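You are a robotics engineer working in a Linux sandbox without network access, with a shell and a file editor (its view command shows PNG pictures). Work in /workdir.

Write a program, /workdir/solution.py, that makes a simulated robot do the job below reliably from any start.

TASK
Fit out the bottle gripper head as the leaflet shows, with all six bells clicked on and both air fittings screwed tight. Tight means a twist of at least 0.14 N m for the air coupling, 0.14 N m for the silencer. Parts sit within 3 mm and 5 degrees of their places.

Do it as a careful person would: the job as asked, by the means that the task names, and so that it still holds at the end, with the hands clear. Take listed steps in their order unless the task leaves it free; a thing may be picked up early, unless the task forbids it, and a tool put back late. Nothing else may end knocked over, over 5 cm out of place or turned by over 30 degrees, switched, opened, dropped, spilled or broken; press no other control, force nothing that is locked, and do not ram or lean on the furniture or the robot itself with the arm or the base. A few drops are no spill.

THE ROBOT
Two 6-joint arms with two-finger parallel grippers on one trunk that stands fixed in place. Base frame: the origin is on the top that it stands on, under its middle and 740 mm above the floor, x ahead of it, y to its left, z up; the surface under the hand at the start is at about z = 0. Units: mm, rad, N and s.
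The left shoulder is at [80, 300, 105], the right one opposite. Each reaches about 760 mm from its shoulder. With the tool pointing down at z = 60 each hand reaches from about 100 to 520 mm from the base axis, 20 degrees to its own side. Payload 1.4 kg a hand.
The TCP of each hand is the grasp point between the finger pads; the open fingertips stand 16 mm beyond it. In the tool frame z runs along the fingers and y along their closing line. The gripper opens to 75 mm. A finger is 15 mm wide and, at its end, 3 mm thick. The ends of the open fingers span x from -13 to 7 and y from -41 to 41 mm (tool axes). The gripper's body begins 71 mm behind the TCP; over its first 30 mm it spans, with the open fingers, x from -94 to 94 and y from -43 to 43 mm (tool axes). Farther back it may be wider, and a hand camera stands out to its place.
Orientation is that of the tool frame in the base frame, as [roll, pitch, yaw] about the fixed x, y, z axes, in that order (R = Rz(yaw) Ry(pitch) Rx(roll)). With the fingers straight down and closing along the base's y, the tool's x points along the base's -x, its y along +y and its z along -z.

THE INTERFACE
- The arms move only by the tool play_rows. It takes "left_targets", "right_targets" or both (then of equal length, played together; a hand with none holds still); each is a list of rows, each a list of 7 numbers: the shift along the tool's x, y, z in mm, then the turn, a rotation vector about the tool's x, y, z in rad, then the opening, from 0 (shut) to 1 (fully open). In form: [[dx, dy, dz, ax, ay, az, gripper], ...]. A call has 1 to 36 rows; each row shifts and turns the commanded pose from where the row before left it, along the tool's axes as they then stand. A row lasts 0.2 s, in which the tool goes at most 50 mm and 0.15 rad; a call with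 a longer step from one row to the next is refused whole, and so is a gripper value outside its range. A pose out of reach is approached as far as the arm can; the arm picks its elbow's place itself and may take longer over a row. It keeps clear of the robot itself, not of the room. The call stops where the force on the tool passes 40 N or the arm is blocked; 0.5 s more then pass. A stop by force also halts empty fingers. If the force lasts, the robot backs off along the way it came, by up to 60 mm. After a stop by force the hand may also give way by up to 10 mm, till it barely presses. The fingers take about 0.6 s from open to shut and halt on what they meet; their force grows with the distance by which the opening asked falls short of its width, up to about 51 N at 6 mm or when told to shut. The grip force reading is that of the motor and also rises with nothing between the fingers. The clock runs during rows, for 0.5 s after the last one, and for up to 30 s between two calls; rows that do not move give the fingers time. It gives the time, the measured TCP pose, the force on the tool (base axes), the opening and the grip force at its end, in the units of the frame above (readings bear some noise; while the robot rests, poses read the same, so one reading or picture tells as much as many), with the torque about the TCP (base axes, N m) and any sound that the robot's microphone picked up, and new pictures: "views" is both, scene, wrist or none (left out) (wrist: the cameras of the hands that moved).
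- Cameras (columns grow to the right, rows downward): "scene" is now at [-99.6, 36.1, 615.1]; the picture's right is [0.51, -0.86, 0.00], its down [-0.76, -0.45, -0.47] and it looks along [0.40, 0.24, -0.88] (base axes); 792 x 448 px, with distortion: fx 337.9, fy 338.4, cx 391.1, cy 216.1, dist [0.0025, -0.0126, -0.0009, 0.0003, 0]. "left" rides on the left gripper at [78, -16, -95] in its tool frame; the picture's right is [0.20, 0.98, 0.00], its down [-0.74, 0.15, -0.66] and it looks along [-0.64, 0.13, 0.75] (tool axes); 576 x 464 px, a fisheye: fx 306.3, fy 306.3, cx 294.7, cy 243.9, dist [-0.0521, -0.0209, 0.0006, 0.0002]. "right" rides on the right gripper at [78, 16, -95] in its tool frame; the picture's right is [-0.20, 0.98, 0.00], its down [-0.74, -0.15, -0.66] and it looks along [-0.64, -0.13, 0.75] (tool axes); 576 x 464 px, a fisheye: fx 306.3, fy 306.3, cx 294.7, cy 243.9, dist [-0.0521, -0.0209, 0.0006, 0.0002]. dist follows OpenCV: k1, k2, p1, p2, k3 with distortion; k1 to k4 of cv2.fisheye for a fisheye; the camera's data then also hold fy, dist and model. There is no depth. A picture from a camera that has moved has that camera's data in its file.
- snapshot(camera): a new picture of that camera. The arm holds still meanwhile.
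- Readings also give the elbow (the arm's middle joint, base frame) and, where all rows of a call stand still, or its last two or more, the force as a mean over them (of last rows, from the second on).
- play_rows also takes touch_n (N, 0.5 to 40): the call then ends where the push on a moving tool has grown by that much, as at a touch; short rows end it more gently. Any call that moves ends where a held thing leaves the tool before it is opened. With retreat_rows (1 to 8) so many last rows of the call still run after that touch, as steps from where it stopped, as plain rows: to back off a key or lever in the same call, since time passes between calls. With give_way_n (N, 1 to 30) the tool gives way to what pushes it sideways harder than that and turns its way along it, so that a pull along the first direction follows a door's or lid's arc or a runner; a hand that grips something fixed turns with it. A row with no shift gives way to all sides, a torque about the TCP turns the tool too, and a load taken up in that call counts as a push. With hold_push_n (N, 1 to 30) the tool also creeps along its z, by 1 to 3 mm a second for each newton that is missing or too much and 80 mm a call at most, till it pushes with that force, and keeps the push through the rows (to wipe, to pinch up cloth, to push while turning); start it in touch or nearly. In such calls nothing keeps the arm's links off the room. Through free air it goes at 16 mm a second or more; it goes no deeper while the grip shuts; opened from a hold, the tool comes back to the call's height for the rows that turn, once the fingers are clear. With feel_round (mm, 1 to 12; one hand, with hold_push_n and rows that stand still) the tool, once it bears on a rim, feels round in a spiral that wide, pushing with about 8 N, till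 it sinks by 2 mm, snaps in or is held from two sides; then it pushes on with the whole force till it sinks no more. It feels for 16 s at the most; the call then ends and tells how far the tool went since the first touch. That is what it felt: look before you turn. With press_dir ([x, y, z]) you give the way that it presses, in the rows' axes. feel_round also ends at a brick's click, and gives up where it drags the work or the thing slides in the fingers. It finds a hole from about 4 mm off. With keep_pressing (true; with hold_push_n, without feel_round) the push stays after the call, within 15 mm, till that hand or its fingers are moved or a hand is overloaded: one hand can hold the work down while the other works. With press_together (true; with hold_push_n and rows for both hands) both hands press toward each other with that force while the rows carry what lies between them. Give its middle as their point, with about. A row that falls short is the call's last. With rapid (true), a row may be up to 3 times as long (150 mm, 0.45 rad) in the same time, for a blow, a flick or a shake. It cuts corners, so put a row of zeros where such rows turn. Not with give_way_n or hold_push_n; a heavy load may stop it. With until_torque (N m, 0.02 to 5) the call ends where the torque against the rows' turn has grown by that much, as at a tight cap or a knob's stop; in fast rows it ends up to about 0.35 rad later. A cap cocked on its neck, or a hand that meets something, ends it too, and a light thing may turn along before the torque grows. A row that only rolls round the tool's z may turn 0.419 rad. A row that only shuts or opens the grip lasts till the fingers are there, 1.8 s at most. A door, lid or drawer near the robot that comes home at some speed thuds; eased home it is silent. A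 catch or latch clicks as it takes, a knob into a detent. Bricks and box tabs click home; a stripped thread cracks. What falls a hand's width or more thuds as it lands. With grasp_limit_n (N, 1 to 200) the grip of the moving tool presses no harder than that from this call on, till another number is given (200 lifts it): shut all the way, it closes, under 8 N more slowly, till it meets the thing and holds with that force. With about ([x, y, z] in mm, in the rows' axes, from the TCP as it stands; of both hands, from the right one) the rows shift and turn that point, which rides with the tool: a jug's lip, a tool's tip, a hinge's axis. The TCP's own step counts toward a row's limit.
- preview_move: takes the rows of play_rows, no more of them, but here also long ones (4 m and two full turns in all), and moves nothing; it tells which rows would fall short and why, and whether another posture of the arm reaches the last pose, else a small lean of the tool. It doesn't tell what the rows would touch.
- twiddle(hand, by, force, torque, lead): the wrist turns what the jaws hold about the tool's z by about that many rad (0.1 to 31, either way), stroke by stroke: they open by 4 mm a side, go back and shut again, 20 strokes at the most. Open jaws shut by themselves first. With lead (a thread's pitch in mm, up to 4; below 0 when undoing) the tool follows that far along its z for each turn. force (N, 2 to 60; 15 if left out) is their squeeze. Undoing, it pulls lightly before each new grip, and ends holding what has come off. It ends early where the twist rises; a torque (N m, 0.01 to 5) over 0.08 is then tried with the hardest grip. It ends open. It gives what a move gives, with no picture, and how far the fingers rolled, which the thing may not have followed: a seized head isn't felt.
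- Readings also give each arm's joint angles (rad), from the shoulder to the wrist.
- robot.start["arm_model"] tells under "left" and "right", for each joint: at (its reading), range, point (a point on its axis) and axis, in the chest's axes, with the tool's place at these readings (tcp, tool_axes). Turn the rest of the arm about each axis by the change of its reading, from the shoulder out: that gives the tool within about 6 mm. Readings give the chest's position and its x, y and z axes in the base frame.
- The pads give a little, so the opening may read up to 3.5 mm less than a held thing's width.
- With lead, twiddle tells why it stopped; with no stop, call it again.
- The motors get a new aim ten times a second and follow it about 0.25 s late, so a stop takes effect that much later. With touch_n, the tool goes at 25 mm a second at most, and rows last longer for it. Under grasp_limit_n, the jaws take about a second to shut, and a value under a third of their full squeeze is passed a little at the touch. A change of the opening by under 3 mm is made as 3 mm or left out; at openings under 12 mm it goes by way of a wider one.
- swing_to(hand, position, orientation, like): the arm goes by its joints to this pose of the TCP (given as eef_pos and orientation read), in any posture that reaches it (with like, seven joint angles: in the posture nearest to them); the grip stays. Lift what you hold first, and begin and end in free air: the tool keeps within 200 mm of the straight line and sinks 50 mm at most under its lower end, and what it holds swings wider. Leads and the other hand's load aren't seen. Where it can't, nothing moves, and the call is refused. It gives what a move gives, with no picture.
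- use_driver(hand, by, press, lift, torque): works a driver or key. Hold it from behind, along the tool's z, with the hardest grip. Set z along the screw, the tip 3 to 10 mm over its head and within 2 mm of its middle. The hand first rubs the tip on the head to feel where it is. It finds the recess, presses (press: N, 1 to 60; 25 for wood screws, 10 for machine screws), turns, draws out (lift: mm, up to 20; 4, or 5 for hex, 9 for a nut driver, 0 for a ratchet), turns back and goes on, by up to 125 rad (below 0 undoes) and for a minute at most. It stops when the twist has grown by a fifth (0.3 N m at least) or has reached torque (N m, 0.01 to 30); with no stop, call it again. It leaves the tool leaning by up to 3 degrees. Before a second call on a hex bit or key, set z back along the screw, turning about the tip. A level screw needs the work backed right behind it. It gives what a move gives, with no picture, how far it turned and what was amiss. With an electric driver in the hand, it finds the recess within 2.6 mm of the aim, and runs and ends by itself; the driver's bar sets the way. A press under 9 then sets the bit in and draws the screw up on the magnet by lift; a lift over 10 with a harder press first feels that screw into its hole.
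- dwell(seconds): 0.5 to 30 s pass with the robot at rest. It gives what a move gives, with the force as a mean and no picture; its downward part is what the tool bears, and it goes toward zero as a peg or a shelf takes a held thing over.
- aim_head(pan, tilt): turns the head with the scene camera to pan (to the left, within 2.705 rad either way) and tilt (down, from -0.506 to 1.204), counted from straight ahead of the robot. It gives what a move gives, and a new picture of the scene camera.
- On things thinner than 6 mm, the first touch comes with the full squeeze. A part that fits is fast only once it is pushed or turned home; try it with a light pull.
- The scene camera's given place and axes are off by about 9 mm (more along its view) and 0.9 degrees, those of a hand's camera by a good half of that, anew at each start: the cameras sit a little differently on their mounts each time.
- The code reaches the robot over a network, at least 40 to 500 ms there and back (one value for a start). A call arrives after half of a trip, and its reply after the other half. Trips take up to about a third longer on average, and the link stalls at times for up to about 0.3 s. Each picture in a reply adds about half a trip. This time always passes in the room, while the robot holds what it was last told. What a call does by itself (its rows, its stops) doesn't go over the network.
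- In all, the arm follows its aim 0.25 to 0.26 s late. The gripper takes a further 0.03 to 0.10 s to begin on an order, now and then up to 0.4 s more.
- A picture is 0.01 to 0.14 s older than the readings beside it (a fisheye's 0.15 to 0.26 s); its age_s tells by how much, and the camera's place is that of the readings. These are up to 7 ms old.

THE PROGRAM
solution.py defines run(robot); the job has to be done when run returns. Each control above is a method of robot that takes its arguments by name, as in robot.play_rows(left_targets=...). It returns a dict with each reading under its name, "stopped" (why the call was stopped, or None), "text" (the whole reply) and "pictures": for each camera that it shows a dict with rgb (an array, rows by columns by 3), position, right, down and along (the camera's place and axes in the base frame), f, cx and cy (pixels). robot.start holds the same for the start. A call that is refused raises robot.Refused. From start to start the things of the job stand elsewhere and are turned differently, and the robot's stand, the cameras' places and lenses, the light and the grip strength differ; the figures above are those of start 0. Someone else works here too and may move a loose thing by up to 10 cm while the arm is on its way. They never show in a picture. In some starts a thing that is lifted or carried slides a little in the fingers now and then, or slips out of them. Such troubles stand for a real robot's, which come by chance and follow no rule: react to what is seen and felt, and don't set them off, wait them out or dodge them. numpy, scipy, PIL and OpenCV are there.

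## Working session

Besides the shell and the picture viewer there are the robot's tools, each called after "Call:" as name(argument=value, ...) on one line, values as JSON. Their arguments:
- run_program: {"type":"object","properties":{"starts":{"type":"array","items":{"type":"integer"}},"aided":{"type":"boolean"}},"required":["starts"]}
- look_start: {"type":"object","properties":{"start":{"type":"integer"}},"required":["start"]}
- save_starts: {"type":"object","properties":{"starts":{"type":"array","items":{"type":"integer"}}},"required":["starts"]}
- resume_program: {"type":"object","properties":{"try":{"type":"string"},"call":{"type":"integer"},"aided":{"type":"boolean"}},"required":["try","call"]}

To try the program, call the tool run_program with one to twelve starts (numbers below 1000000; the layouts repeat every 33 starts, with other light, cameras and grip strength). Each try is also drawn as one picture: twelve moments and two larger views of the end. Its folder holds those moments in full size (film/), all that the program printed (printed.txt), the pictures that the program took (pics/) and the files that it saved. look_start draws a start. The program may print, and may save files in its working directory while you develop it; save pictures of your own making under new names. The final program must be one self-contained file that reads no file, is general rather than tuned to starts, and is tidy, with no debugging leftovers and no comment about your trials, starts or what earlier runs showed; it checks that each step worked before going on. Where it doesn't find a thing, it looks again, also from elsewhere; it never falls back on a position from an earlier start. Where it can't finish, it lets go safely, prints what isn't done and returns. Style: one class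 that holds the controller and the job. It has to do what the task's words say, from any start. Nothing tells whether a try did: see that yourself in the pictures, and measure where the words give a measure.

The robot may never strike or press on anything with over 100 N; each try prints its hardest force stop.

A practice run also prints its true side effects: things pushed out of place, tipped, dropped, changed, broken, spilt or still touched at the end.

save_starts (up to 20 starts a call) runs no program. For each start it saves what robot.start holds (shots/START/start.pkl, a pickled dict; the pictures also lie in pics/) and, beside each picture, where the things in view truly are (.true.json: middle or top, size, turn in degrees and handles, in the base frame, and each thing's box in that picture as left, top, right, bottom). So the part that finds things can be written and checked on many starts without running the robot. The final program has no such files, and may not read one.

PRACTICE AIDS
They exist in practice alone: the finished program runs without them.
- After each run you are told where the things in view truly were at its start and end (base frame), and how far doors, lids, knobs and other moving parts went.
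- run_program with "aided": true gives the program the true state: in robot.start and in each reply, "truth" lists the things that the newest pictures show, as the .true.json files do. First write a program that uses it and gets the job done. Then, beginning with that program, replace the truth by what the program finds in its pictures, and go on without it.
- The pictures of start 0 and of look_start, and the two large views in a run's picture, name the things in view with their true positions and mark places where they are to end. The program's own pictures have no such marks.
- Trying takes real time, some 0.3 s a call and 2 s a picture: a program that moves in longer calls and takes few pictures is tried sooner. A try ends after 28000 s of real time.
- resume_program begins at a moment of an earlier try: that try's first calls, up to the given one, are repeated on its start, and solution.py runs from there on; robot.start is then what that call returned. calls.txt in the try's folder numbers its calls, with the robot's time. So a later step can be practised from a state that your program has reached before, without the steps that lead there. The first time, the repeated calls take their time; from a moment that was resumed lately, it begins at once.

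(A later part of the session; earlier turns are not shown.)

```bash
cd /workdir && cat src/c_vision.py
```

```text
# ---------------------------------------------------------------- pictures


def develop(picture):
    """A picture with its lens, white-balanced and split into the channels that edges are sought in."""
    rgb = picture["rgb"].astype(np.float32)
    view = Record(focal=np.array([picture["f"], picture.get("fy", picture["f"])]), fields={},
                  centre=np.array([picture["cx"], picture["cy"]]), dist=np.array(picture["dist"], float),
                  fisheye=picture["model"] == "fisheye", pose=pose(picture["position"]))
    u, _, vt = np.linalg.svd(np.column_stack([picture["right"], picture["down"], picture["along"]]))
    view.pose[:3, :3] = u @ vt
    rows, columns = np.indices(rgb.shape[:2])
    view.lit = np.zeros(rgb.shape[:2], bool)
    view.lit[3:-3, 3:-3] = True
    if view.fisheye:
        view.lit &= np.hypot(columns - view.centre[0], rows - view.centre[1]) < 0.98 * view.focal[0]
    sample = rgb[view.lit][::7]
    sample = sample[(sample.min(1) > 50) & (sample.max(1) < 245)]
    view.rgb = rgb / np.median(sample / sample.mean(1, keepdims=True), 0) * (150 / np.median(sample))
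    r, g, b = cv2.split(cv2.GaussianBlur(view.rgb, (0, 0), 0.6))
    grey = (r + g + b) / 3
    view.channels = [grey, b - (r + g) / 2, r - (g + b) / 2, (r + g) / 2 - b, g - (r + b) / 2, -grey]
    view.free = view.lit.copy()
    return view


def project(view, P):
    """Pixels of points in the camera's frame."""
    k = view.dist
    if view.fisheye:
        r = np.hypot(P[..., 0], P[..., 1]) + 1e-9
        t = np.minimum(np.arctan2(r, P[..., 2]), 1.35)
        scale = t * (1 + t ** 2 * (k[0] + t ** 2 * (k[1] + t ** 2 * (k[2] + t ** 2 * k[3])))) / r
        return P[..., :2] * scale[..., None] * view.focal + view.centre
    z = np.maximum(P[..., 2], 1e-3)
    x, y = np.clip(P[..., 0] / z, -1.7, 1.7), np.clip(P[..., 1] / z, -1.2, 1.2)
    r2 = x * x + y * y
    d = 1 + r2 * (k[0] + r2 * (k[1] + r2 * k[4]))
    return np.stack([x * d + 2 * k[2] * x * y + k[3] * (r2 + 2 * x * x),
                     y * d + k[2] * (r2 + 2 * y * y) + 2 * k[3] * x * y], -1) * view.focal + view.centre


def pixels(view, points):
    """Pixels of points in the base frame."""
    return project(view, carry(inverse(view.pose), points))


def ground(view, uv, z):
    """The points at height z that pixels show; NaN for those above the horizon."""
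    K = np.array([[view.focal[0], 0, view.centre[0]], [0, view.focal[1], view.centre[1]], [0, 0, 1]])
    undistort = cv2.fisheye.undistortPoints if view.fisheye else cv2.undistortPoints
    flat = undistort(np.array(uv, float).reshape(-1, 1, 2), K, view.dist).reshape(-1, 2)
    rays = np.column_stack([flat, np.ones(len(flat))]) @ view.pose[:3, :3].T
    eye = view.pose[:3, 3]
    return eye + rays * ((z - eye[2]) / np.where(rays[:, 2] < -0.05, rays[:, 2], np.nan))[:, None]


def lookup(mask, uv):
    """A mask's values at pixels; False outside the picture."""
    i = np.rint(np.nan_to_num(uv, nan=-1)).astype(int)
    inside = (i >= 0).all(-1) & (i < mask.shape[::-1]).all(-1)
    return inside & mask[i[..., 1] * inside, i[..., 0] * inside]


def cover(mask, uv, border=0):
    """Clears the convex hull of some pixels in a mask."""
    hull = cv2.convexHull(np.rint(uv).astype(np.int32))
    cv2.fillConvexPoly(mask.view(np.uint8), hull, 0)
    if border:
        cv2.polylines(mask.view(np.uint8), [hull], True, 0, 2 * border)


def colour_masks(view):
    hue, saturation, value = cv2.split(cv2.cvtColor(cv2.GaussianBlur(view.rgb, (0, 0), 0.7) / 255, cv2.COLOR_RGB2HSV))
    vivid = view.free & (value * saturation > 0.07)
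    return {"pin": vivid & (hue > 205) & (hue < 240) & (saturation > 0.5),
            "sleeve": vivid & ((hue < 17) | (hue > 350)) & (saturation > 0.55),
            "bell": vivid & (hue > 35) & (hue < 60) & (saturation > 0.6),
            "coupling": vivid & (hue > 110) & (hue < 170) & (saturation > 0.4),
            "silencer": vivid & (hue > 18) & (hue < 35) & (saturation > 0.4)}


def blobs(mask, least):
    """Centre and area of a mask's patches."""
    count, _, stats, centres = cv2.connectedComponentsWithStats(mask.astype(np.uint8))
    return [(centres[i], stats[i, 4]) for i in range(1, count) if stats[i, 4] >= least]


# ---------------------------------------------------------------- fitting outlines


def crossed(points, eye, tubes, beyond=False):
    """Which tubes (x, y, r, bore, z0, z1) lie on each point's line of sight, in front or also beyond."""
    (px, py, pz), (dx, dy, dz) = points.T[..., None], (eye - points).T[..., None]
    dz = np.where(abs(dz) < 1e-6, 1e-6, dz)
    ta, tb = (tubes[:, 4] + 0.15 - pz) / dz, (tubes[:, 5] - 0.15 - pz) / dz
    t0, t1 = np.maximum(np.minimum(ta, tb), -3 if beyond else 0), np.minimum(np.maximum(ta, tb), 1)
    ox, oy = px - tubes[:, 0], py - tubes[:, 1]
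    nearest = np.clip(-(ox * dx + oy * dy) / (dx * dx + dy * dy + 1e-9), t0, np.maximum(t0, t1))
    least, first, last = (np.hypot(ox + t * dx, oy + t * dy) for t in (nearest, t0, t1))
    return (t1 > t0) & (least < tubes[:, 2] - 0.15) & (beyond | (np.maximum(first, last) > tubes[:, 3] + 0.15))


def line_edges(a, b, outward, colour, step):
    """Edge points along a line, as rows of: point, tangent, outward direction, colour."""
    a, b = np.array(a, float), np.array(b, float)
    count = int(np.linalg.norm(b - a) / step) + 1
    t = (np.arange(count)[:, None] + 0.5) / count
    return np.column_stack([a + t * (b - a), np.tile([*unit(b - a), *outward, colour], (count, 1))])


def outline(bodies, eye, step=3.0, lines=(), screens=()):
    """The edge points of upright (solid, place) pairs that show from eye; screens only hide things."""
    rows = [line_edges(a, b, (0, 0, 1), BRIGHTNESS, 2 * step) for a, b in lines]
    for body, place in bodies:
        for colour, rings in ((body.colour, body.rings), (BRIGHTNESS, body.inner)):
            for r, z in rings:
                a = np.linspace(0, 2 * np.pi, max(10, int(2 * np.pi * r / step)), endpoint=False)
                out = np.column_stack([np.cos(a), np.sin(a), 0 * a])
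                rows.append(np.column_stack([place + r * out + [0, 0, z], np.cross([0, 0, 1], out), out, 0 * a + colour]))
        e = eye - place
        for r0, z0, r1, z1 in body.walls:
            cosine = (r0 + (r1 - r0) / (z1 - z0) * (e[2] - z0)) / (np.hypot(e[0], e[1]) + 1e-9)
            for sign in (1, -1) if abs(cosine) < 0.9 else ():
                a = np.arctan2(e[1], e[0]) + sign * np.arccos(cosine)
                out = np.array([np.cos(a), np.sin(a), 0])
                rows.append(line_edges(place + r0 * out + [0, 0, z0], place + r1 * out + [0, 0, z1], out, body.colour, step))
    tubes = np.array([(p[0], p[1], r, bore, z0 + p[2], z1 + p[2], body.colour)
                      for body, p in [*bodies, *screens] for r, bore, z0, z1 in body.tubes])
    edges = np.vstack(rows)
    edges = edges[~crossed(edges[:, :3], eye, tubes).any(1)]
    same = (tubes[:, 6] == edges[:, 9:]) & (edges[:, 9:] != BRIGHTNESS)
    return edges[~(crossed(edges[:, :3], eye, tubes, True) & same).any(1)]


def part_model(kind, squash=1.0, screens=()):
    """A part's edge points as a function of the eye's place; a soft one may be squashed along its y."""
    scale, bodies = np.array([1, squash, 1]), [(body, np.zeros(3)) for body in SHAPE[kind]]
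    return lambda eye: outline(bodies, eye / scale, 2.0, screens=screens) * [*scale, *scale, 1, 1, 1, 1]


def finger_model(width):
    """The outline of the fingertips, in the tool's frame."""
    rows = []
    for s in (1, -1):
        back, heel, tip, corner, knee, root = (FINGERTIP + [0, width / 2, 0]) * [1, s, 1]
        rows += [line_edges(a, b, outward, DARK, step) for a, b, outward, step in (
            (back, heel, (0, -s, 0.3), 1.6), (heel, tip, (0, -s, 0.3), 1.3), (tip, corner, (0, 0, 1), 0.45),
            (corner, knee, (0, s, 0), 1.4), (knee, root, (0, s, 0), 3.0))]
    return lambda eye: np.vstack(rows)


def imaged(view, model, T):
    """A model's edge points at pose T in the camera: pixels, normals, colours, pixels per twist."""
    edges = model(inverse(T)[:3, 3])
    P = carry(T, edges[:, :3])
    uv = project(view, P)
    shown = lookup(view.free, uv) & (P[:, 2] > 10)
    edges, P, uv = edges[shown], P[shown], uv[shown]
    D = np.stack([project(view, P + 0.01 * axis) - uv for axis in T[:3, :3].T], -1) / 0.01
    tangent = np.einsum("nij,nj->ni", D, edges[:, 3:6])
    normal = unit(tangent[:, ::-1] * [1, -1])
    normal[np.einsum("ni,nij,nj->n", normal, D, edges[:, 6:9]) < 0] *= -1
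    return uv, normal, edges[:, 9].astype(int), np.concatenate([D, np.cross(edges[:, None, :3], D)], -1)


def nearest_edges(view, uv, normal, colour, reach):
    """Distance along each normal to the likeliest edge within reach, and that edge's strength."""
    steps = np.arange(-reach - 1, reach + 1.01, 0.5)
    grid = (uv[:, None] + normal[:, None] * steps[:, None]).astype(np.float32)
    profile = np.zeros(grid.shape[:2], np.float32)
    for c in np.unique(colour):
        profile[colour == c] = cv2.remap(view.channels[c], grid[colour == c], None, cv2.INTER_CUBIC,
                                         borderMode=cv2.BORDER_REPLICATE)
    fall = profile[:, :-2] - profile[:, 2:]
    fall[colour == BRIGHTNESS] = abs(fall[colour == BRIGHTNESS])
    a, b, c, steps = fall[:, :-2], fall[:, 1:-1], fall[:, 2:], steps[2:-2]
    merit = ((b >= a) & (b > c) & (b > 2.5)) * np.sqrt(abs(b)) * np.exp(-0.7 * (steps / reach) ** 2)
    best = np.arange(len(uv)), merit.argmax(1)
    a, b, c = a[best], b[best], c[best]
    found = merit[best] > 0
    return (steps[best[1]] + 0.25 * (a - c) / np.minimum(a - 2 * b + c, -1e-6)) * found, b * found


def refine(view, model, guess, covariance, start=None, reaches=(4, 2.5, 1.5, 1.5)):
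    """Pulls a model's pose in the camera onto the edges nearby, held back by the guess's covariance."""
    T, stiffness = guess if start is None else start, inverse(covariance)
    for reach in reaches:
        uv, normal, colour, J = imaged(view, model, T)
        if len(uv) < 12:
            return None
        gap, strength = nearest_edges(view, uv, normal, colour, reach)
        J = np.einsum("ni,nij->nj", normal, J)
        back, x = twist(inverse(T) @ guess), np.zeros(6)
        for share in (1, 0.6, 0.4, 0.3):
            weight = np.minimum(strength / 12, 1) / (1 + ((gap - J @ x) / max(0.5, reach * share)) ** 2) ** 2
            information = J.T @ (J * weight[:, None])
            x = np.linalg.solve(information + stiffness, J.T @ (weight * gap) + stiffness @ back)
        T = T @ untwist(x)
    hits = (strength > 4) & (abs(gap - J @ x) < 0.8)
    off = twist(inverse(guess) @ T)
    return Record(pose=T, information=information, pull=stiffness @ off, surprise=np.sqrt(off @ stiffness @ off),
                  score=hits.mean(), count=len(uv), uv=uv, hits=hits)


def edge_field(view, colour, blur):
    """Blurred edge directions of a channel as complex numbers; doubled in angle for brightness."""
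    if (colour, blur) not in view.fields:
        gx, gy = (cv2.Sobel(view.channels[colour], -1, *order) / -8 for order in ((1, 0), (0, 1)))
        size = np.hypot(gx, gy) + 1e-6
        field = ((gx + 1j * gy) / size) ** (2 if colour == BRIGHTNESS else 1) * size ** 2 / (size ** 2 + 25) * view.lit
        view.fields[colour, blur] = (cv2.GaussianBlur(field.real, (0, 0), blur)
                                     + 1j * cv2.GaussianBlur(field.imag, (0, 0), blur)) * np.hypot(1, blur / 1.5)
    return view.fields[colour, blur]


def agreement(view, uv, normal, colour, blur):
    """How well sets of edge points (sets, points, 2) lie on edges that run their way."""
    rows, columns = view.lit.shape
    index = np.clip(uv[..., 1] + 0.5, 0, rows - 1).astype(int) * columns + np.clip(uv[..., 0] + 0.5, 0, columns - 1).astype(int)
    total = np.zeros(len(uv))
    for c in np.unique(colour):
        own = colour == c
        turn = (normal[own] @ [1, -1j]) ** (2 if c == BRIGHTNESS else 1)
        total += (edge_field(view, c, blur).ravel()[index[:, own]] @ turn.astype(np.complex64)).real
    return total / len(colour)


def locate(view, model, guess, covariance):
    """Finds a model's pose in the camera anywhere within the guess's covariance."""
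    uv, normal, colour, J = imaged(view, model, guess)
    if len(uv) < 12:
        return None
    random = np.random.default_rng(0)
    few = random.permutation(len(uv))[:260]
    uv, normal, colour = uv[few], normal[few], colour[few]
    root = np.linalg.cholesky(covariance)
    _, sizes, axes = np.linalg.svd((J[few] @ root).reshape(-1, 6) / np.sqrt(len(few)), full_matrices=False)
    basis = root @ axes.T
    shifts = (J[few] @ basis).reshape(-1, 6).T.astype(np.float32)
    tries = random.normal(size=(int(np.clip(np.prod(1 + sizes / 1.2) * 30, 200, 16000)), 6)) * np.where(sizes > 1.5, 1.3, 0.3)
    for blur, keep in ((3.5, 40), (2.5, 30), (1.5, 20), (1.0, 12)):
        merit = np.concatenate([agreement(view, uv + (batch @ shifts).reshape(len(batch), -1, 2), normal, colour, blur)
                                for batch in np.array_split(tries, len(tries) // 2000 + 1)])
        merit -= 0.003 * (tries ** 2).sum(1)
        leaders = []
        for x in tries[np.argsort(-merit)[:600]]:
            if len(leaders) < keep and (not leaders or np.linalg.norm((leaders - x) * sizes, axis=1).min() > blur):
                leaders.append(x)
        jitter = random.normal(size=(60, 1, 6)) * np.minimum(0.45 * blur / (sizes + 1e-6), 0.6)
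        tries = np.vstack([leaders, (leaders + jitter).reshape(-1, 6)])
    fits = [refine(view, model, guess, covariance, guess @ untwist(basis @ x)) for x in leaders[:3 if sizes[0] > 4 else 1]]
    return max(filter(None, fits), key=lambda fit: fit.score - 0.002 * fit.surprise ** 2, default=None)


def plate_model(stages=(0,) * 6, fitted=(), step=3.5):
    """The plate's edges when each socket holds so many of pin, sleeve and bell."""
    bodies, screens = [], []
    for place, stage in zip(SOCKETS, stages):
        parts = [(SHAPE[kind][0], place + [0, 0, PART[kind].seat]) for kind in LAYERS[:stage]]
        bodies += [(SOCKET, place)] + [(AIR_HOLE, place + [0, -11, 0])] * (stage == 0) + parts[2:]
        screens += parts[:2]
    for kind, place in PORTS.items():
        bodies += [(PORT[kind], place)] + [(STUD, place)] * (kind not in fitted)
        screens += [(body, place + [0, 0, PORT_TOP]) for body in SHAPE[kind] if kind in fitted]
    corners = [(a * PLATE_HALF[0], b * PLATE_HALF[1], PLATE_TOP) for a, b in ((1, 1), (1, -1), (-1, -1), (-1, 1))]
    return lambda eye: outline(bodies, eye, step, list(zip(corners, corners[1:] + corners[:1])), screens)


def find_plate(view):
    """The plate in a scene picture: tries every turn about each green patch."""
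    model, to_camera, trials = plate_model(), inverse(view.pose), []
    nudges = np.array([(u, v) for u in range(-4, 5, 2) for v in range(-4, 5, 2)])[:, None]
    for centre, _ in blobs(colour_masks(view)["coupling"], 25):
        port = ground(view, centre, PORT_TOP)[0] * [1, 1, 0]
        if not np.linalg.norm(port) < 800:
            continue
        for yaw in np.radians(np.arange(-90, 91, 2.0)):
            T = to_camera @ hinge(2, yaw, port) @ pose(-PORTS["coupling"])
            uv, normal, colour, _ = imaged(view, model, T)
            if len(uv) > 300:
                trials.append((agreement(view, uv + nudges, normal, colour, 1.5).max(), T))
    trials.sort(key=lambda trial: -trial[0])
    fits = [locate(view, model, T, spread([7, 7, 7], [0.7, 0.7, 1.5])) for _, T in trials[:3]]
    return max(filter(None, fits), key=lambda fit: fit.score, default=None)


def leaflet_corners():
    return carry(hinge(1, LEAFLET_LEAN), [(0, y * LEAFLET_HALF, z * LEAFLET_LENGTH) for y, z in ((1, 1), (-1, 1), (-1, 0), (1, 0))])


def find_leaflet(view, plate):
    corners = leaflet_corners()
    edges = np.vstack([line_edges(corners[k], corners[k - 1], (0, 0, 1), BRIGHTNESS, 5) for k in range(4)])
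    return locate(view, lambda eye: edges, inverse(view.pose) @ plate @ pose(LEAFLET_PLACE), spread([25, 45, 1.5], [0.3, 1, 5]))


# ---------------------------------------------------------------- loose parts


def hoops(kind, inset=0.0):
    """For each tube of a part, the points round its two ends."""
    a = np.arange(12) * np.pi / 6
    return [np.vstack([np.column_stack([(r - inset) * np.cos(a), (r - inset) * np.sin(a), 0 * a + z]) for z in (z0, z1)])
            for body in SHAPE[kind] for r, _, z0, z1 in body.tubes]


def cover_part(mask, view, kind, T, border=2):
    for points in hoops(kind):
        cover(mask, pixels(view, carry(T, points)), border)


def cover_gripper(view, tool, width):
    """Takes the fingers and their housing out of a hand camera's picture."""
    for s in (1, -1):
        slices = [[(x, s * (width / 2 + y), z) for x, y in ((back, 0), (FINGER_FRONT, 0), (FINGER_FRONT, thickness))]
                  for z, back, thickness in FINGER]
        for lower, upper in zip(slices, slices[1:]):
            cover(view.free, pixels(view, carry(tool, lower + upper)), 2)
    housing = [(x, y, z) for x in (-94, 12) for y in (-48, 48) for z in (-58, -100)]
    cover(view.free, pixels(view, carry(tool, housing)), 2)


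def cover_balls(view, balls):
    a = np.arange(12)[:, None] * np.pi / 6
    for centre, r in zip(carry(inverse(view.pose), balls[:, :3]), balls[:, 3]):
        if centre[2] > r:
            across = np.linalg.svd(centre[None])[2][1:]
            cover(view.free, project(view, centre + r * (np.cos(a) * across[0] + np.sin(a) * across[1])))


def tilt(T):
    return np.arccos(np.clip(T[..., 2, 2], -1, 1))


def on_table(T, slack):
    """Covariance of a part's pose when it rests on the table, so many mm from where it is thought to be."""
    return seen_from(inverse(T) @ pose(T[:3, 3]), spread([slack, slack, 1.5], [0.5, 0.5, 10]))


def blocked(room, points, eye):
    """Which points the plate or a post hides from the eye."""
    tubes = np.insert(room.posts, [3, 3], 0, 1)
    start, end = carry(inverse(room.plate), points), carry(inverse(room.plate), eye)
    corners = np.array([(-PLATE_HALF[0], -PLATE_HALF[1], 0), (*PLATE_HALF, PLATE_TOP)])[:, None]
    t = (corners - start) / (end - start + 1e-9)
    return crossed(points, eye, tubes).any(1) | (np.maximum(t.min(0).max(1), 0) < np.minimum(t.max(0).min(1), 1))


def fit_part(view, kind, T, covariance, room=None, share=0.4, **looks):
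    """A part's fit with its pose in the base frame, or None where less than this share of its outline shows."""
    whole = part_model(kind, **looks)

    def model(eye):
        edges = whole(eye)
        return edges[~blocked(room, carry(T, edges[:, :3]), view.pose[:3, 3])] if room else edges

    fit = locate(view, model, inverse(view.pose) @ T, covariance)
    if fit is None or fit.count < share * len(whole(inverse(fit.pose)[:3, 3])):
        return None
    fit.pose = view.pose @ fit.pose
    return fit


def identify(view, kind, centre, slack, room):
    """The best fit of a part to a coloured patch: standing, or else lying."""
    facts, model, to_camera = PART[kind], part_model(kind), inverse(view.pose)

    def over_patch(T):
        mark = carry(T, (0, 0, facts.mark[0]))
        return pose(ground(view, centre, mark[2])[0] - mark) @ T

    upright = fit_part(view, kind, over_patch(np.eye(4)), on_table(np.eye(4), slack), room)
    if upright and upright.score > 0.8 and kind in LAYERS:
        return upright
    nudges = np.array([(u, v) for u in range(-6, 7, 2) for v in range(-6, 7, 2)])[:, None]
    guesses = [hinge(2, yaw) @ hinge(1, facts.lying[0], (0, 0, facts.lying[1])) for yaw in np.arange(16) * np.pi / 8]
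    trials = []
    for T in map(over_patch, guesses):
        uv, normal, colour, _ = imaged(view, model, to_camera @ T)
        if len(uv) > 20:
            trials.append((agreement(view, uv + nudges, normal, colour, 2.5).max(), T))
    trials.sort(key=lambda trial: -trial[0])
    lying = list(filter(None, (fit_part(view, kind, T, on_table(T, slack), room) for _, T in trials[:3])))
    for fit in lying:
        fit.score -= 0.12 * (kind in LAYERS)
    return max(filter(None, [upright, *lying]), key=lambda fit: fit.score, default=None)


def middle(thing):
    return carry(thing.pose, (0, 0, PART[thing.kind].height / 2))
```

```bash
cd /workdir && cat src/d_room.py
```

```text
# ---------------------------------------------------------------- room to move


def gripper_balls(hand, width):
    """Balls (x, y, z, r) in the tool's frame that fill the fingers, their housing and the camera."""
    balls = []
    for z, count in ((14, 3), (8, 3), (1, 4), (-8, 4), (-18, 4), (-30, 4), (-42, 4), (-55, 4)):
        back, thickness = (np.interp(-z, -FINGER[:, 0], FINGER[:, k]) for k in (1, 2))
        r = thickness / 2
        balls += [(x, s * (width / 2 + r), z, r) for x in np.linspace(back + r, FINGER_FRONT - r, count) for s in (1, -1)]
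    balls += [(x, y, -84, 17) for x in np.linspace(-77, -4, 4) for y in (-29, 0, 29)]
    balls += [(x, -SIDE[hand] * y, z, r) for x, y, z, r in ((85, 16, -103, 18), (55, 11, -111, 12), (25, 6, -117, 12))]
    return np.array(balls + [(-44, 0, -130, 38), (-44, 0, -166, 40)], float)


def part_balls(kind):
    points = np.vstack([ring[::2] for ring in hoops(kind, 2.0)])
    return np.column_stack([points, np.full(len(points), 3.5)])


def moved(T, balls):
    centres = carry(T, balls[:, :3])
    return np.concatenate([centres, np.broadcast_to(balls[:, 3:], centres.shape[:-1] + (1,))], -1)


def arm_balls(hand, q, shares=(0.5, 0.75, 1.0)):
    """Balls (..., n, 4) round the wrist's motor and at these shares of the forearm; negative ones on the upper arm."""
    base, elbow, pitch, wrist = links(hand, q)[:4]
    centres = [elbow[..., 3] + abs(t) * ((pitch if t > 0 else base) - elbow)[..., 3] for t in shares]
    balls = np.stack(centres + [wrist @ [-55, 0, 0, 1]], -2)
    balls[..., 3] = 45
    return balls


def part_posts(kind, T):
    """Posts (x, y, r, top) that hold a part."""
    if standing(T):
        tubes = [(0, 0, z1, r) for body in SHAPE[kind] for r, _, _, z1 in body.tubes]
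        return moved(T, np.array(tubes, float))[:, [0, 1, 3, 2]]
    radius, height = PART[kind].radius, PART[kind].height
    posts = moved(T, np.array([(0, 0, z, radius + 2) for z in (0.15 * height, 0.5 * height, 0.85 * height)]))[:, [0, 1, 3, 2]]
    return posts + [0, 0, 0, radius]


def outside(*gaps):
    """Distance from a shape, given how far a point is beyond each of its faces; negative inside."""
    return np.sqrt(sum(np.maximum(gap, 0) ** 2 for gap in gaps)) + np.minimum(np.max(np.broadcast_arrays(*gaps), 0), 0)


def clearance(room, balls):
    """The least distance between each set of balls (sets, n, 4) and the things in the room. The table
    counts only for the large balls, since fingertips and parts are meant to come down to it."""
    balls = balls.astype(np.float32)
    p, r = balls[..., :3], balls[..., 3]
    x, y, z = np.moveaxis(carry(inverse(room.plate), p), -1, 0)
    least = np.minimum(outside(abs(x) - PLATE_HALF[0], abs(y) - PLATE_HALF[1], z - PLATE_TOP), np.where(r > 5, z, 99))
    least = np.minimum(least, BENCH[1, 0] - x)
    x, y, z = np.moveaxis(carry(inverse(room.leaflet), p), -1, 0)
    sine, cosine = np.sin(LEAFLET_LEAN), np.cos(LEAFLET_LEAN)
    least = np.minimum(least, np.max([z * sine - x * cosine, abs(y) - LEAFLET_HALF, z - LEAFLET_LENGTH * cosine,
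                                      x - LEAFLET_LENGTH * sine - 30], 0) - 6)
    low, high = p.min((0, 1)) - 70, p.max((0, 1)) + 70
    for x, y, radius, top in room.posts.astype(np.float32):
        if low[0] - radius < x < high[0] + radius and low[1] - radius < y < high[1] + radius and top > low[2]:
            least = np.minimum(least, outside(np.hypot(p[..., 0] - x, p[..., 1] - y) - radius, p[..., 2] - top))
    for ball in room.balls.astype(np.float32):
        if ((low - ball[3] < ball[:3]) & (ball[:3] < high + ball[3])).all():
            least = np.minimum(least, np.linalg.norm(p - ball[:3], axis=-1) - ball[3] - 8)
    return (least - r).min(-1)


def bench_spots(plate, step, margin):
    """A grid of points on the bench."""
    xs, ys = (np.arange(low + margin, high - margin, step) for low, high in BENCH.T)
    return carry(plate, [(x, y, 0) for x in xs for y in ys])


def inland(plate, points):
    """How far points are from the bench's edges."""
    at = carry(inverse(plate), points)[..., :2]
    return np.minimum(at - BENCH[0], BENCH[1] - at).min(-1)


def over_plate(plate, point):
    return (abs(carry(inverse(plate), point)[:2]) < PLATE_HALF).all()


def out_from_under(plate, point, radius):
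    """The shift that takes a circle round this point clear of the plate's edge."""
    at = carry(inverse(plate), point)[:2]
    beyond = at - np.clip(at, -np.array(PLATE_HALF), PLATE_HALF)
    return plate[:3, :2] @ unit(beyond) * max(radius - np.linalg.norm(beyond), 0)


def leaning(yaw, lean):
    """Tool pose(s) with the pads' point at the origin, pointing down but for a lean toward yaw."""
    return hinge(2, yaw) @ hinge(1, np.pi - np.asarray(lean)) @ pose((0, 0, -PAD))


def between(A, B, step, turn=0.145):
    """Poses along the straight way from A to B, without A."""
    spin = twist(inverse(A) @ B)[3:]
    count = int(max(np.linalg.norm(B[:3, 3] - A[:3, 3]) / step, np.linalg.norm(spin) / turn)) + 1
    share = np.arange(1, count + 1)[:, None] / count
    poses = A @ pose(turn=share * spin)
    poses[:, :3, 3] += share * (B[:3, 3] - A[:3, 3])
    return list(poses)


def joint_line(hand, a, b, step):
    """Joint angles along the straight way from a to b, a row apart, without a."""
    tools = links(hand, np.linspace(a, b, 21))[-1]
    steps = twist(inverse(tools[:-1]) @ tools[1:])
    count = int(20 * max(np.linalg.norm(steps[:, :3], axis=1).max() / step, np.linalg.norm(steps[:, 3:], axis=1).max() / 0.135)) + 1
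    return np.linspace(a, b, count + 1)[1:]


def standing(T):
    return tilt(T) < 0.3


def grasp_for(kind, T):
    return PART[kind].upright if standing(T) else PART[kind].across


def wide_open(how):
    return min(how.width + 18, FULL_OPENING)


def odd_grasps(kind, T):
    """Grips that suit a tool at a steep lean: a sleeve from outside, a lying fitting also from end to end."""
    facts = PART[kind]
    if kind in PORTS and not standing(T):
        return [facts.across, grasp(facts.height / 2, facts.height)]
    return [Record(**{**vars(facts.across), "height": 28}) if kind == "sleeve" and standing(T) else grasp_for(kind, T)]


def grip_point(how, T):
    return carry(T, (0, 0, how.height))


def standing_grips(hand, kind, yaws, leans):
    """Tool pose(s) for a part that stands at the origin."""
    how = PART[kind].upright
    return above(leaning(yaws, leans), how.height) @ pose((0, SIDE[hand] * how.aside, 0))


def lying_grips(kind, T, leans):
    """Tool poses (..., leans, 2) across the axis of lying part(s), from its top's side and from its foot's."""
    heading = np.arctan2(T[..., 1, 2], T[..., 0, 2])[..., None, None] + [np.pi, 0]
    tools = leaning(heading, np.asarray(leans)[:, None])
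    tools[..., :3, 3] += (T @ [0, 0, PART[kind].across.height, 1])[..., None, None, :3]
    return tools


def set_downs(kind, in_hand, spots, yaws, attitude):
    """Tool poses (spots, yaws), turned like attitude but for their yaw, at which a held part just touches the table."""
    tools = hinge(2, yaws) @ attitude + np.zeros((len(spots), 1, 1, 1))
    part_pose = tools @ in_hand
    tools[..., :2, 3] += spots[:, None, :2] - (part_pose @ [0, 0, PART[kind].across.height, 1])[..., :2]
    tools[..., 2, 3] -= carry(attitude @ in_hand, np.vstack(hoops(kind)))[:, 2].min()
    return tools




def errand(cost, hand, thing, how, grip, goal, place=None, opening=None):
    """A plan to carry a thing from one tool pose to another: to a place on the plate, or to the table."""
    return Record(cost=cost, hand=hand, thing=thing, how=how, grip=grip, goal=goal, place=place, opening=opening or wide_open(how))
```

```bash
cd /workdir && cat src/e_job.py
```

```text
# ---------------------------------------------------------------- the job


class Job:
    """The controller of both arms, what it knows of the table, and the leaflet's steps.

    A step that goes amiss raises RuntimeError; the part is then let go, looked for and tried again."""

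    def __init__(self, robot):
        self.robot, self.reply = robot, robot.start
        self.errors = {hand: ARM_MEAN.copy() for hand in SIDE}
        self.doubt = {hand: np.diag(ARM_SPREAD ** 2) for hand in SIDE}
        self.sightings = {hand: [] for hand in SIDE}
        self.opening = {hand: FULL_OPENING for hand in SIDE}
        self.barred = {hand: [] for hand in SIDE}
        self.head_error = np.eye(4)
        self.plate = self.leaflet = self.spots = self.unseen = self.held = self.working = None
        self.things, self.stages, self.fitted, self.snapped = [], [0] * 6, [], False
        self.random = np.random.default_rng(0)

    # ------------------------------------------------------------ moving

    def reading(self, hand):
        return pose(self.reply[hand + "_eef_pos"], Rotation.from_euler("xyz", self.reply[hand + "_orientation"]).as_rotvec())

    def angles(self, hand):
        read = np.delete(self.reply[hand + "_joint angles"], 2)
        exact = joints(hand, self.reading(hand))
        return exact if abs(exact - read).max() < 0.03 else read

    def tool(self, hand):
        """Where the tool truly is."""
        return true_tool(hand, self.angles(hand), self.errors[hand])

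    def aim(self, hand, T):
        """The joint readings at which the tool truly has the pose(s) T."""
        true = joints(hand, inverse(footing(hand, self.errors[hand])) @ T)
        return true - sagging(hand, true - self.errors[hand][:6], self.errors[hand])

    def play(self, hand, poses=(), rest=0, **options):
        """Plays rows through poses as the arm reads them, then rests; tells why it stopped, if it did."""
        path = [self.reading(hand), *poses]
        steps = [twist(inverse(A) @ B) for A, B in zip(path, path[1:])] + [np.zeros(6)] * rest
        rows = [[*step.tolist(), self.opening[hand] / FULL_OPENING] for step in steps]
        for first in range(0, len(rows), 36):
            self.reply = self.robot.play_rows(**{hand + "_targets": rows[first:first + 36]}, **options)
            self.snapped |= "snap" in str(self.reply.get("heard"))
            if self.reply["stopped"]:
                return self.reply["stopped"]
        if "would meet" in self.reply["text"] and np.linalg.norm((self.reading(hand) - path[-1])[:3, 3]) > 5:
            self.barred[hand].append(joints(hand, path[-1]))
            raise RuntimeError("the robot is in its own way")

    def glide(self, hand, targets, step=25.0, **options):
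        """Goes through true poses in straight lines; tells why it stopped, if it did."""
        q = self.aim(hand, np.array(targets))
        if leeway(q).min() < 0:
            raise RuntimeError("a pose is out of reach")
        poses = [self.reading(hand)]
        for T in links(hand, q)[-1]:
            poses += between(poses[-1], T, step)
        return self.play(hand, poses[1:], **options)

    def move(self, hand, targets, step=25.0):
        """Glides through free air."""
        if self.glide(hand, targets, step):
            raise RuntimeError("a move was stopped: " + self.reply["stopped"])

    def settle(self, hand, T, tolerance=0.6):
        """Makes up for what the soft joints fall short of a pose."""
        for _ in range(3):
            miss = twist(inverse(self.tool(hand)) @ T)
            if max(np.linalg.norm(miss[:3]), 50 * np.linalg.norm(miss[3:])) > tolerance:
                self.move(hand, [T])

    def grip(self, hand, opening, squeeze=200):
        """Opens or shuts the fingers and tells how wide they stand."""
        self.opening[hand] = min(opening, FULL_OPENING)
        self.play(hand, rest=1, grasp_limit_n=squeeze)
        return self.reply[hand + "_width"]

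    def rise(self, hand):
        """Lifts the tool to its cruising height."""
        T = self.tool(hand)
        if T[2, 3] < CRUISING - 10:
            self.move(hand, self.ascents(hand, T[None], 0, 0.04)[0, 3:], 35)

    def swing(self, hand, goal):
        """Goes to joint angles at cruising height: straight, or tucked in where something is in the way."""
        self.rise(hand)
        start = self.angles(hand)
        first, last = (np.r_[q[0], TUCKED[1:5], q[5]] for q in (start, goal))
        routes = [[goal], [(start + goal + first + last) / 4, goal], [(first + last) / 2, goal], [first, last, goal]]
        best, room = None, self.room(hand) if self.plate is not None else None
        for route in routes if room else routes[-1:]:
            q = np.vstack([joint_line(hand, a, b, 27 if self.held else 44) for a, b in zip([start] + route, route)])
            gap = np.inf
            if room:
                balls = self.balls(hand, true_tool(hand, q, self.errors[hand]), q)
                gap = min(clearance(room, balls).min(), (balls[..., 2] - balls[..., 3]).min() - 55)
            if best is None or gap > best[0] + 2:
                best = gap, q
            if gap > 18:
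                break
        if self.play(hand, links(hand, best[1])[-1]):
            raise RuntimeError("a swing was stopped: " + self.reply["stopped"])

    def park(self):
        if self.working:
            self.swing(self.working, PARKED)
            self.working = None

    def take_over(self, hand):
        """Lets this hand work, calibrated, with the other one out of the way."""
        if self.working != hand:
            self.park()
            self.working = hand
        if len(self.sightings[hand]) < 8:
            self.calibrate(hand)

    def approach(self, hand, T, straight, level):
        """Goes over a pose and comes down to one of the levels of its ascent."""
        path = self.ascents(hand, T[None], straight)[0]
        self.swing(hand, self.aim(hand, path[-1]))
        self.move(hand, path[level:-1][::-1], 30)

    # ------------------------------------------------------------ room to move

    def room(self, hand, *without, socket=None):
        """What this hand has to keep clear of, leaving out some loose things and one socket or port."""
        on_plate = [*FEET]
        for place, stage in zip(SOCKETS, self.stages):
            if place is not socket:
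                on_plate += [(*place[:2], 23, RIM_TOP)] + [(*place[:2], r, top) for r, top in ((7, 70), (19, 73), (27, 96))[:stage]]
        on_plate += [(*place[:2], 16, 88 if kind in self.fitted else STUD_TOP) for kind, place in PORTS.items() if place is not socket]
        posts = np.array(on_plate, float)
        posts[:, :2] = posts[:, :2] @ self.plate[:2, :2].T + self.plate[:2, 3]
        loose = [part_posts(thing.kind, thing.pose) for thing in self.things if not any(thing is w for w in without)]
        shift = np.r_[self.errors[hand][6:8], 0, 0]
        feet = np.vstack([MAST_FOOT] + [ARM_FOOT + [*shoulder(side)[:2], 0, 0] for side in SIDE])
        other = arm_balls("left" if hand == "right" else "right", PARKED, (-1, -0.7, -0.35, 0, 0.35))
        return Record(plate=self.plate, leaflet=self.leaflet, posts=np.vstack([posts, feet + shift, *loose]),
                      balls=np.vstack([MAST, other]) + shift)

    def balls(self, hand, T, q, opening=None):
        """The hand, what it holds and its forearm, at tool poses and joint angles."""
        own = gripper_balls(hand, max(self.opening[hand], self.reply[hand + "_width"]) if opening is None else opening)
        if self.held:
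            own = np.vstack([own, moved(self.held.pose, part_balls(self.held.kind))])
        return np.concatenate([moved(T, own), arm_balls(hand, q)], -2)

    def ascents(self, hand, T, straight, margin=LEEWAY):
        """Six levels from each tool pose up to cruising height: three straight up, the others drawn
        in or out, or leant outward, as far as the arm demands."""
        z = T[:, 2, 3]
        look, top = np.maximum(LOOKING - z, straight), np.maximum(CRUISING - z, straight)
        path = np.repeat(T[:, None], 6, 1)
        path[:, :, 2, 3] += np.column_stack([0 * z, 0 * z + straight / 2, 0 * z + straight, look, (look + top) / 2, top])
        inward = unit((shoulder(hand) - T[:, :3, 3]) * [1, 1, 0])
        which, level = np.nonzero(np.broadcast_to(np.arange(6) > 2, path.shape[:2]))
        margin += 0.04
        for _ in range(16):
            q = self.aim(hand, path[which, level])
            far, bent = slack(q) < margin, q[:, 3] > JOINT_HIGH[3] - margin
            near = elbow_room(q) < margin
            turn = pose(turn=0.06 * bent[:, None] * np.cross((0, 0, 1), inward[which]))
            path[which, level, :3, :3] = turn[:, :3, :3] @ path[which, level, :3, :3]
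            path[which, level, :3, 3] += 10 * (1 * (far & ~bent) - near)[:, None] * inward[which]
            which, level = which[far | bent | near], level[far | bent | near]
            if not len(which):
                break
        return path

    def rate(self, hand, T, opening, room, straight, caution=1.0):
        """The cost of coming down to each tool pose; infinite where there is no reach or no room."""
        cost = np.full(len(T), np.inf)
        near = np.flatnonzero(leeway(self.aim(hand, T)) > caution * LEEWAY)
        if len(near):
            path = self.ascents(hand, T[near], straight)
            q = self.aim(hand, path.reshape(-1, 4, 4)).reshape(-1, 6, 6)
            reached = leeway(q).min(1) > caution * LEEWAY
            for posture in self.barred[hand]:
                reached &= np.linalg.norm((q - posture) * [1, 1, 1, 0.5, 0.5, 0.3], axis=2).min(1) > 0.15
            near, path, q = near[reached], path[reached], q[reached]
        if len(near):
            gap = clearance(room, self.balls(hand, path.reshape(-1, 4, 4), q.reshape(-1, 6), opening)).reshape(-1, 6).min(1)
            lean = np.arccos(-T[near, 2, 2].clip(-1, 1)) * np.sign(T[near, 2, 0] * -1)
            cramped = np.where(gap > 4 * caution - 1, np.maximum(27 / (abs(gap) + 2) - 1.5, 0), np.inf)
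            cost[near] = (cramped ** 2 + ((lean - 0.12) / 0.35) ** 2
                          + (np.maximum(0.3 - leeway(q[:, :3]).min(1), 0) / 0.15) ** 2
                          + (q[:, 0, 5] / 1.8) ** 2 + ((q[:, 0, 4] - np.pi / 2) / 0.6) ** 2)
        return cost

    # ------------------------------------------------------------ seeing

    def plate_edges(self):
        return plate_model(self.stages, self.fitted)

    def look(self, hand):
        """A picture of this hand's camera, with the fingers taken out."""
        self.play(hand, rest=1, views="wrist")
        view, width = develop(self.reply["pictures"][hand]), self.reply[hand + "_width"]
        view.hand, view.angles = hand, self.angles(hand)
        if not self.held and sum(s.angles is None for s in self.sightings[hand]) < 6:
            fit = locate(view, finger_model(width), inverse(camera_mount(hand, self.errors[hand])), spread(4.5, 0.4))
            if fit and fit.score > 0.8:
                self.learn(hand, None, fit)
        view.pose = self.tool(hand) @ camera_mount(hand, self.errors[hand])
        cover_gripper(view, self.tool(hand), width)
        return view

    def see_plate(self, view):
        """Finds the plate in a hand camera's picture, learns from it, and gives its pose as seen from there."""
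        hand, free = view.hand, view.free.copy()
        if self.held:
            cover_part(view.free, view, self.held.kind, self.tool(hand) @ self.held.pose, 5)

        def expected(errors):
            return inverse(true_tool(hand, view.angles, errors) @ camera_mount(hand, errors)) @ self.plate

        guess, lever = expected(self.errors[hand]), inverse(self.plate) @ self.tool(hand)
        J = np.column_stack([twist(inverse(guess) @ expected(self.errors[hand] + 1e-4 * d)) / 1e-4 for d in np.eye(22)])
        covariance = 2 * J @ self.doubt[hand] @ J.T + seen_from(lever, spread(1.2, 0.35))
        fit = locate(view, self.plate_edges(), guess, covariance)
        view.free = free
        if not fit or fit.count < 120 or fit.score < 0.5 or fit.surprise > 6:
            return None
        self.learn(hand, view.angles, fit, seen_from(lever, spread(0.35, 0.1)))
        view.pose = self.tool(hand) @ camera_mount(hand, self.errors[hand])
        return view.pose @ fit.pose

    def learn(self, hand, angles, fit, noise=spread(0.5, 0.3)):
        """Adds a sighting of the plate at these joint angles, or of the fingers, and fits the arm's errors anew."""
        covariance = inverse(fit.information + inverse(spread(30, 10)))
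        self.sightings[hand].append(Record(angles=angles, undo=inverse(fit.pose @ untwist(covariance @ fit.pull)),
                                           whiten=inverse(np.linalg.cholesky(covariance + noise))))
        sightings = self.sightings[hand]
        of_plate = np.array([s.angles is not None for s in sightings])
        q = np.array([PARKED if s.angles is None else s.angles for s in sightings])
        undo, whiten = np.array([s.undo for s in sightings]), np.array([s.whiten for s in sightings])

        def misses(x):
            errors = ARM_MEAN + x * ARM_SPREAD
            in_tool = np.where(of_plate[:, None, None], inverse(true_tool(hand, q, errors)) @ self.plate, np.eye(4))
            return np.einsum("nij,nj->ni", whiten, twist(undo @ inverse(camera_mount(hand, errors)) @ in_tool))

        x = (self.errors[hand] - ARM_MEAN) / ARM_SPREAD
        for robust in (0, 1, 1):
            r = misses(x)
            J = np.stack([(misses(x + 1e-3 * d) - r) / 1e-3 for d in np.eye(22)], -1)
            weight = 1 / (1 + robust * (r ** 2).sum(1) / 15)
            normal = np.einsum("n,nij,nik->jk", weight, J, J) + np.eye(22)
            x = x - np.linalg.solve(normal, np.einsum("n,nij,ni->j", weight, J, r) + x)
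        self.errors[hand], self.doubt[hand] = ARM_MEAN + x * ARM_SPREAD, inverse(normal) * np.outer(ARM_SPREAD, ARM_SPREAD)

    def outlooks(self, hand, spot, farthest, lowest):
        """Random postures in which the camera has a free view of a spot, and its distances."""
        bearing = -SIDE[hand] * np.arctan2(*(spot - shoulder(hand))[1::-1])
        q = self.random.uniform((bearing - 1.2, -0.9, 0.5, 0.3, 0.9, -1.9), (bearing + 1.2, 1.2, 2.7, 1.38, 2.25, 1.9), (90000, 6))
        T = true_tool(hand, q, self.errors[hand])
        cameras, room = T @ camera_mount(hand, self.errors[hand]), self.room(hand)
        x, y, z = np.einsum("nij,ni->jn", cameras[:, :3, :3], spot - cameras[:, :3, 3])
        usable = np.flatnonzero((abs(x) < 0.35 * z) & (abs(y + 0.38 * z) < 0.25 * z) & (z < farthest) & (leeway(q) > 0.15)
                                & (T[:, 2, 3] > lowest) & (T[:, 2, 2] < -0.72))
        if len(usable):
            usable = usable[clearance(room, self.balls(hand, T[usable], q[usable])) > 35]
        usable = [k for k in usable if not blocked(room, spot[None], cameras[k, :3, 3])[0]]
        return q[usable], z[usable]

    def calibrate(self, hand):
        """Looks at the plate from postures as unlike each other as may be."""
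        found = [self.outlooks(hand, spot, 420, CRUISING - 5) for spot in carry(self.plate, [(0, y, 100) for y in (-80, 0, 80)])]
        q, distance = map(np.concatenate, zip(*found))
        novelty, seen = 1 / (1 + abs(q[:, 5]) + abs(q[:, 4] - np.pi / 2)), 0
        for turn in range(12 if len(q) else 0):
            best = np.argmax(novelty / (distance + 50) ** 1.3)
            self.swing(hand, q[best])
            view = self.look(hand)
            if self.see_plate(view) is not None:
                seen += 1
                self.survey(view)
            if seen == 6:
                return
            apart = np.linalg.norm((q - q[best]) * [1.5, 1, 1, 1, 1.5, 0.7], axis=1)
            novelty = np.minimum(novelty, apart) if turn else apart
        raise RuntimeError(f"the {hand} hand's camera does not find the plate")

    def overlook(self, pan, pitch=1.1):
        """A picture of the scene camera, with the arms taken out, set right by the plate where that shows."""
        self.reply = self.robot.aim_head(pan=float(pan), tilt=pitch)
        view = develop(self.reply["pictures"]["scene"])
        given, view.hand = view.pose, None
        view.pose = given @ self.head_error
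        for hand in SIDE:
            cover_balls(view, arm_balls(hand, self.angles(hand), np.linspace(-1.4, 1.1, 21)))
            cover_balls(view, moved(self.tool(hand), gripper_balls(hand, FULL_OPENING)))
        cover_balls(view, MAST[:14])
        if self.plate is None:
            fit = find_plate(view)
            if fit and fit.score > 0.55:
                T = given @ fit.pose
                self.plate = hinge(2, np.arctan2(T[1, 0], T[0, 0]), T[:3, 3] * [1, 1, 0])
        else:
            fit = locate(view, self.plate_edges(), inverse(view.pose) @ self.plate, spread(4, 0.4))
        if fit and fit.score > 0.55 and fit.count > 300:
            view.pose = self.plate @ inverse(fit.pose)
            self.head_error = inverse(given) @ view.pose
        return view

    def find_workplace(self):
        """Parks both arms and finds the plate, the leaflet and the parts."""
        for self.working in SIDE:
            self.swing(self.working, PARKED)
        self.working = None
        for pan in self.reply["head pan, tilt"][0], 0.0, 0.6, -0.6, 1.2, -1.2:
            view = self.overlook(pan, 0.95)
            fit = self.plate is not None and find_leaflet(view, self.plate)
            if fit and fit.score > 0.5:
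                self.leaflet = view.pose @ fit.pose
                spots = bench_spots(self.plate, 35, 30) + [0, 0, 20]
                self.spots = spots[clearance(self.room("left"), np.insert(spots, 3, 0, 1)[:, None]) > 12]
                self.unseen = np.ones(len(self.spots))
                self.survey(view)
                return
        raise RuntimeError("the plate and its leaflet are not to be seen")

    def survey(self, view):
        """Brings the list of loose things up to date with what a picture shows."""
        free, eye = view.free.copy(), view.pose[:3, 3]
        board = carry(self.leaflet, leaflet_corners())
        board = np.vstack([np.linspace(board[k], board[k - 1], 12) for k in range(4)])
        ahead = carry(inverse(view.pose), board)[:, 2] > 0
        if ahead.sum() > 2:
            cv2.fillPoly(view.free.view(np.uint8), [np.rint(pixels(view, board[ahead])).astype(np.int32)], 0)
        for kind, T in self.mounted() + ([(self.held.kind, self.tool(view.hand) @ self.held.pose)] if self.held else []):
            if carry(inverse(view.pose), T[:3, 3])[2] > 0:
                cover_part(view.free, view, kind, T, 4)
        masks, reach = colour_masks(view), 400 if view.hand else 1200
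        coloured = np.any(list(masks.values()), 0)
        left_over = {kind: mask.copy() for kind, mask in masks.items()}
        uv = pixels(view, self.spots)
        shown = np.all([lookup(view.free, uv + nudge) for nudge in ((8, 8), (8, -8), (-8, 8), (-8, -8))], 0)
        shown &= (np.linalg.norm(self.spots - eye, axis=1) < reach) & ~blocked(self.room("left"), self.spots, eye)
        self.unseen[shown] *= 0.25
        for place in PORTS.values():
            for mask in left_over.values():
                cover(mask, pixels(view, carry(self.plate, place + hoops("sleeve")[0] * [1, 1, 6] + [0, 0, 26])), 2)

        def note(thing, fit):
            distance = np.linalg.norm(fit.pose[:3, 3] - eye)
            if distance < 1.5 * thing.distance or np.linalg.norm(fit.pose[:3, 3] - thing.pose[:3, 3]) > 12:
                thing.pose, thing.distance = fit.pose, distance
            self.unseen[np.linalg.norm(self.spots - middle(thing), axis=1) < PART[thing.kind].radius + 15] = 0
            for mask in left_over.values():
                cover_part(mask, view, thing.kind, fit.pose)

        doubted = []
        for thing in sorted(self.things, key=lambda thing: np.linalg.norm(thing.pose[:3, 3] - eye)):
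            mark = carry(thing.pose, (0, 0, PART[thing.kind].mark[0]))
            uv = pixels(view, mark + self.random.uniform(-0.5, 0.5, (60, 3)) * PART[thing.kind].mark[1])
            shown = lookup(view.free, uv)
            if np.linalg.norm(mark - eye) > reach or shown.mean() < 0.5:
                continue
            room = self.room("left", thing)
            fit = fit_part(view, thing.kind, thing.pose, on_table(thing.pose, 6), room)
            if fit and fit.score > 0.6:
                note(thing, fit)
            elif shown.all() and not blocked(room, mark[None], eye)[0]:
                doubted.append((thing, mark, not lookup(coloured, uv).any()))
        for kind in ("bell", "coupling", "sleeve", "pin", "silencer"):
            height, radius = PART[kind].mark
            for _ in range(2):
                count = len(self.things)
                for centre, area in blobs(left_over[kind], 15):
                    mark = ground(view, centre, height)[0]
                    distance = np.linalg.norm(mark - eye)
                    share = area / (np.pi * (view.focal[0] * radius / distance) ** 2)
                    if distance < reach and 0.12 < share < 8 and inland(self.plate, mark) > 0 and not over_plate(self.plate, mark):
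                        twin = min(self.things, key=lambda thing: np.linalg.norm(middle(thing) - mark), default=None)
                        room = self.room("left", twin if twin and twin.kind == kind else None)
                        fit = share > 0.3 and identify(view, kind, centre, 5 + 0.4 * radius * max(share - 1, 0), room)
                        if fit and fit.score > 0.62:
                            new = Record(kind=kind, pose=fit.pose, distance=np.inf, tries=0)
                            self.forget(*(thing for thing in self.things
                                          if thing.kind == kind and np.linalg.norm(middle(thing) - middle(new)) < 28))
                            self.things.append(new)
                            note(new, fit)
                        elif self.missing(kind) > 0 and not (twin and np.linalg.norm(middle(twin) - mark) < 25):
                            self.suspect(mark, 40, 2.0)
                if len(self.things) == count:
                    break
        for thing, mark, gone in doubted:
            if gone or self.missing(thing.kind) < 0:
                self.forget(thing)
                self.suspect(mark, 130)
        view.free = free

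    def forget(self, *gone):
        self.things = [thing for thing in self.things if not any(thing is other for other in gone)]

    def suspect(self, point, radius, urge=1.0):
        """Marks the bench round a point as worth a look."""
        near = np.linalg.norm((self.spots - point)[:, :2], axis=1) < radius
        self.unseen[near] = np.maximum(self.unseen[near], urge)

    def mounted(self):
        """Kind and pose of all that sits on the plate."""
        places = [(kind, place) for place, stage in zip(SOCKETS, self.stages) for kind in LAYERS[:stage]]
        places += [(kind, PORTS[kind]) for kind in self.fitted]
        return [(kind, self.plate @ pose(place + [0, 0, PART[kind].seat])) for kind, place in places]

    def missing(self, kind):
        """How many parts of this kind are neither on the plate nor known to be loose."""
        needed = sum(stage <= LAYERS.index(kind) for stage in self.stages) if kind in LAYERS else kind not in self.fitted
        return needed - sum(thing.kind == kind for thing in self.things)

    def inspect(self, spot):
        """Surveys a spot on the bench with the camera of the nearer hand that gets there."""
        hands = sorted(SIDE, key=lambda hand: np.linalg.norm(spot - shoulder(hand)) - 150 * (hand == self.working))
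        for hand, lowest in product(hands, (CRUISING - 5, 90)):
            q, distance = self.outlooks(hand, spot, 370, lowest)
            if len(q):
                self.take_over(hand)
                self.swing(hand, q[np.argmin(distance / 100 + abs(q[:, 5]) / 2 + abs(q[:, 4] - np.pi / 2))])
                self.survey(self.look(hand))
                return

    def search(self):
        """Looks for parts that are not accounted for, where the bench has been seen least: from above,
        then with the hands' cameras."""
        apart = np.linalg.norm(self.spots[:, None] - self.spots, axis=2)
        pans, inspected = [], np.zeros(len(self.spots), bool)
        for _ in range(30):
            self.unseen[inspected] = 0
            if self.unseen.max() < 0.3 or all(self.missing(kind) <= 0 for kind in PART):
                return
            k = np.argmax(self.unseen * (np.exp(-(apart / 70) ** 2) @ self.unseen + 10 * self.unseen))
            pan = np.clip(np.arctan2(self.spots[k, 1], self.spots[k, 0] + 160), -1.3, 1.3)
            say('search', self.spots[k].round(), self.unseen[k], {k: self.missing(k) for k in PART if self.missing(k)})  #dev
            if all(abs(pan - other) > 0.7 for other in pans):
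                pans.append(pan)
                self.survey(self.overlook(pan))
            else:
                self.inspect(self.spots[k])
                inspected |= apart[k] < 55
```

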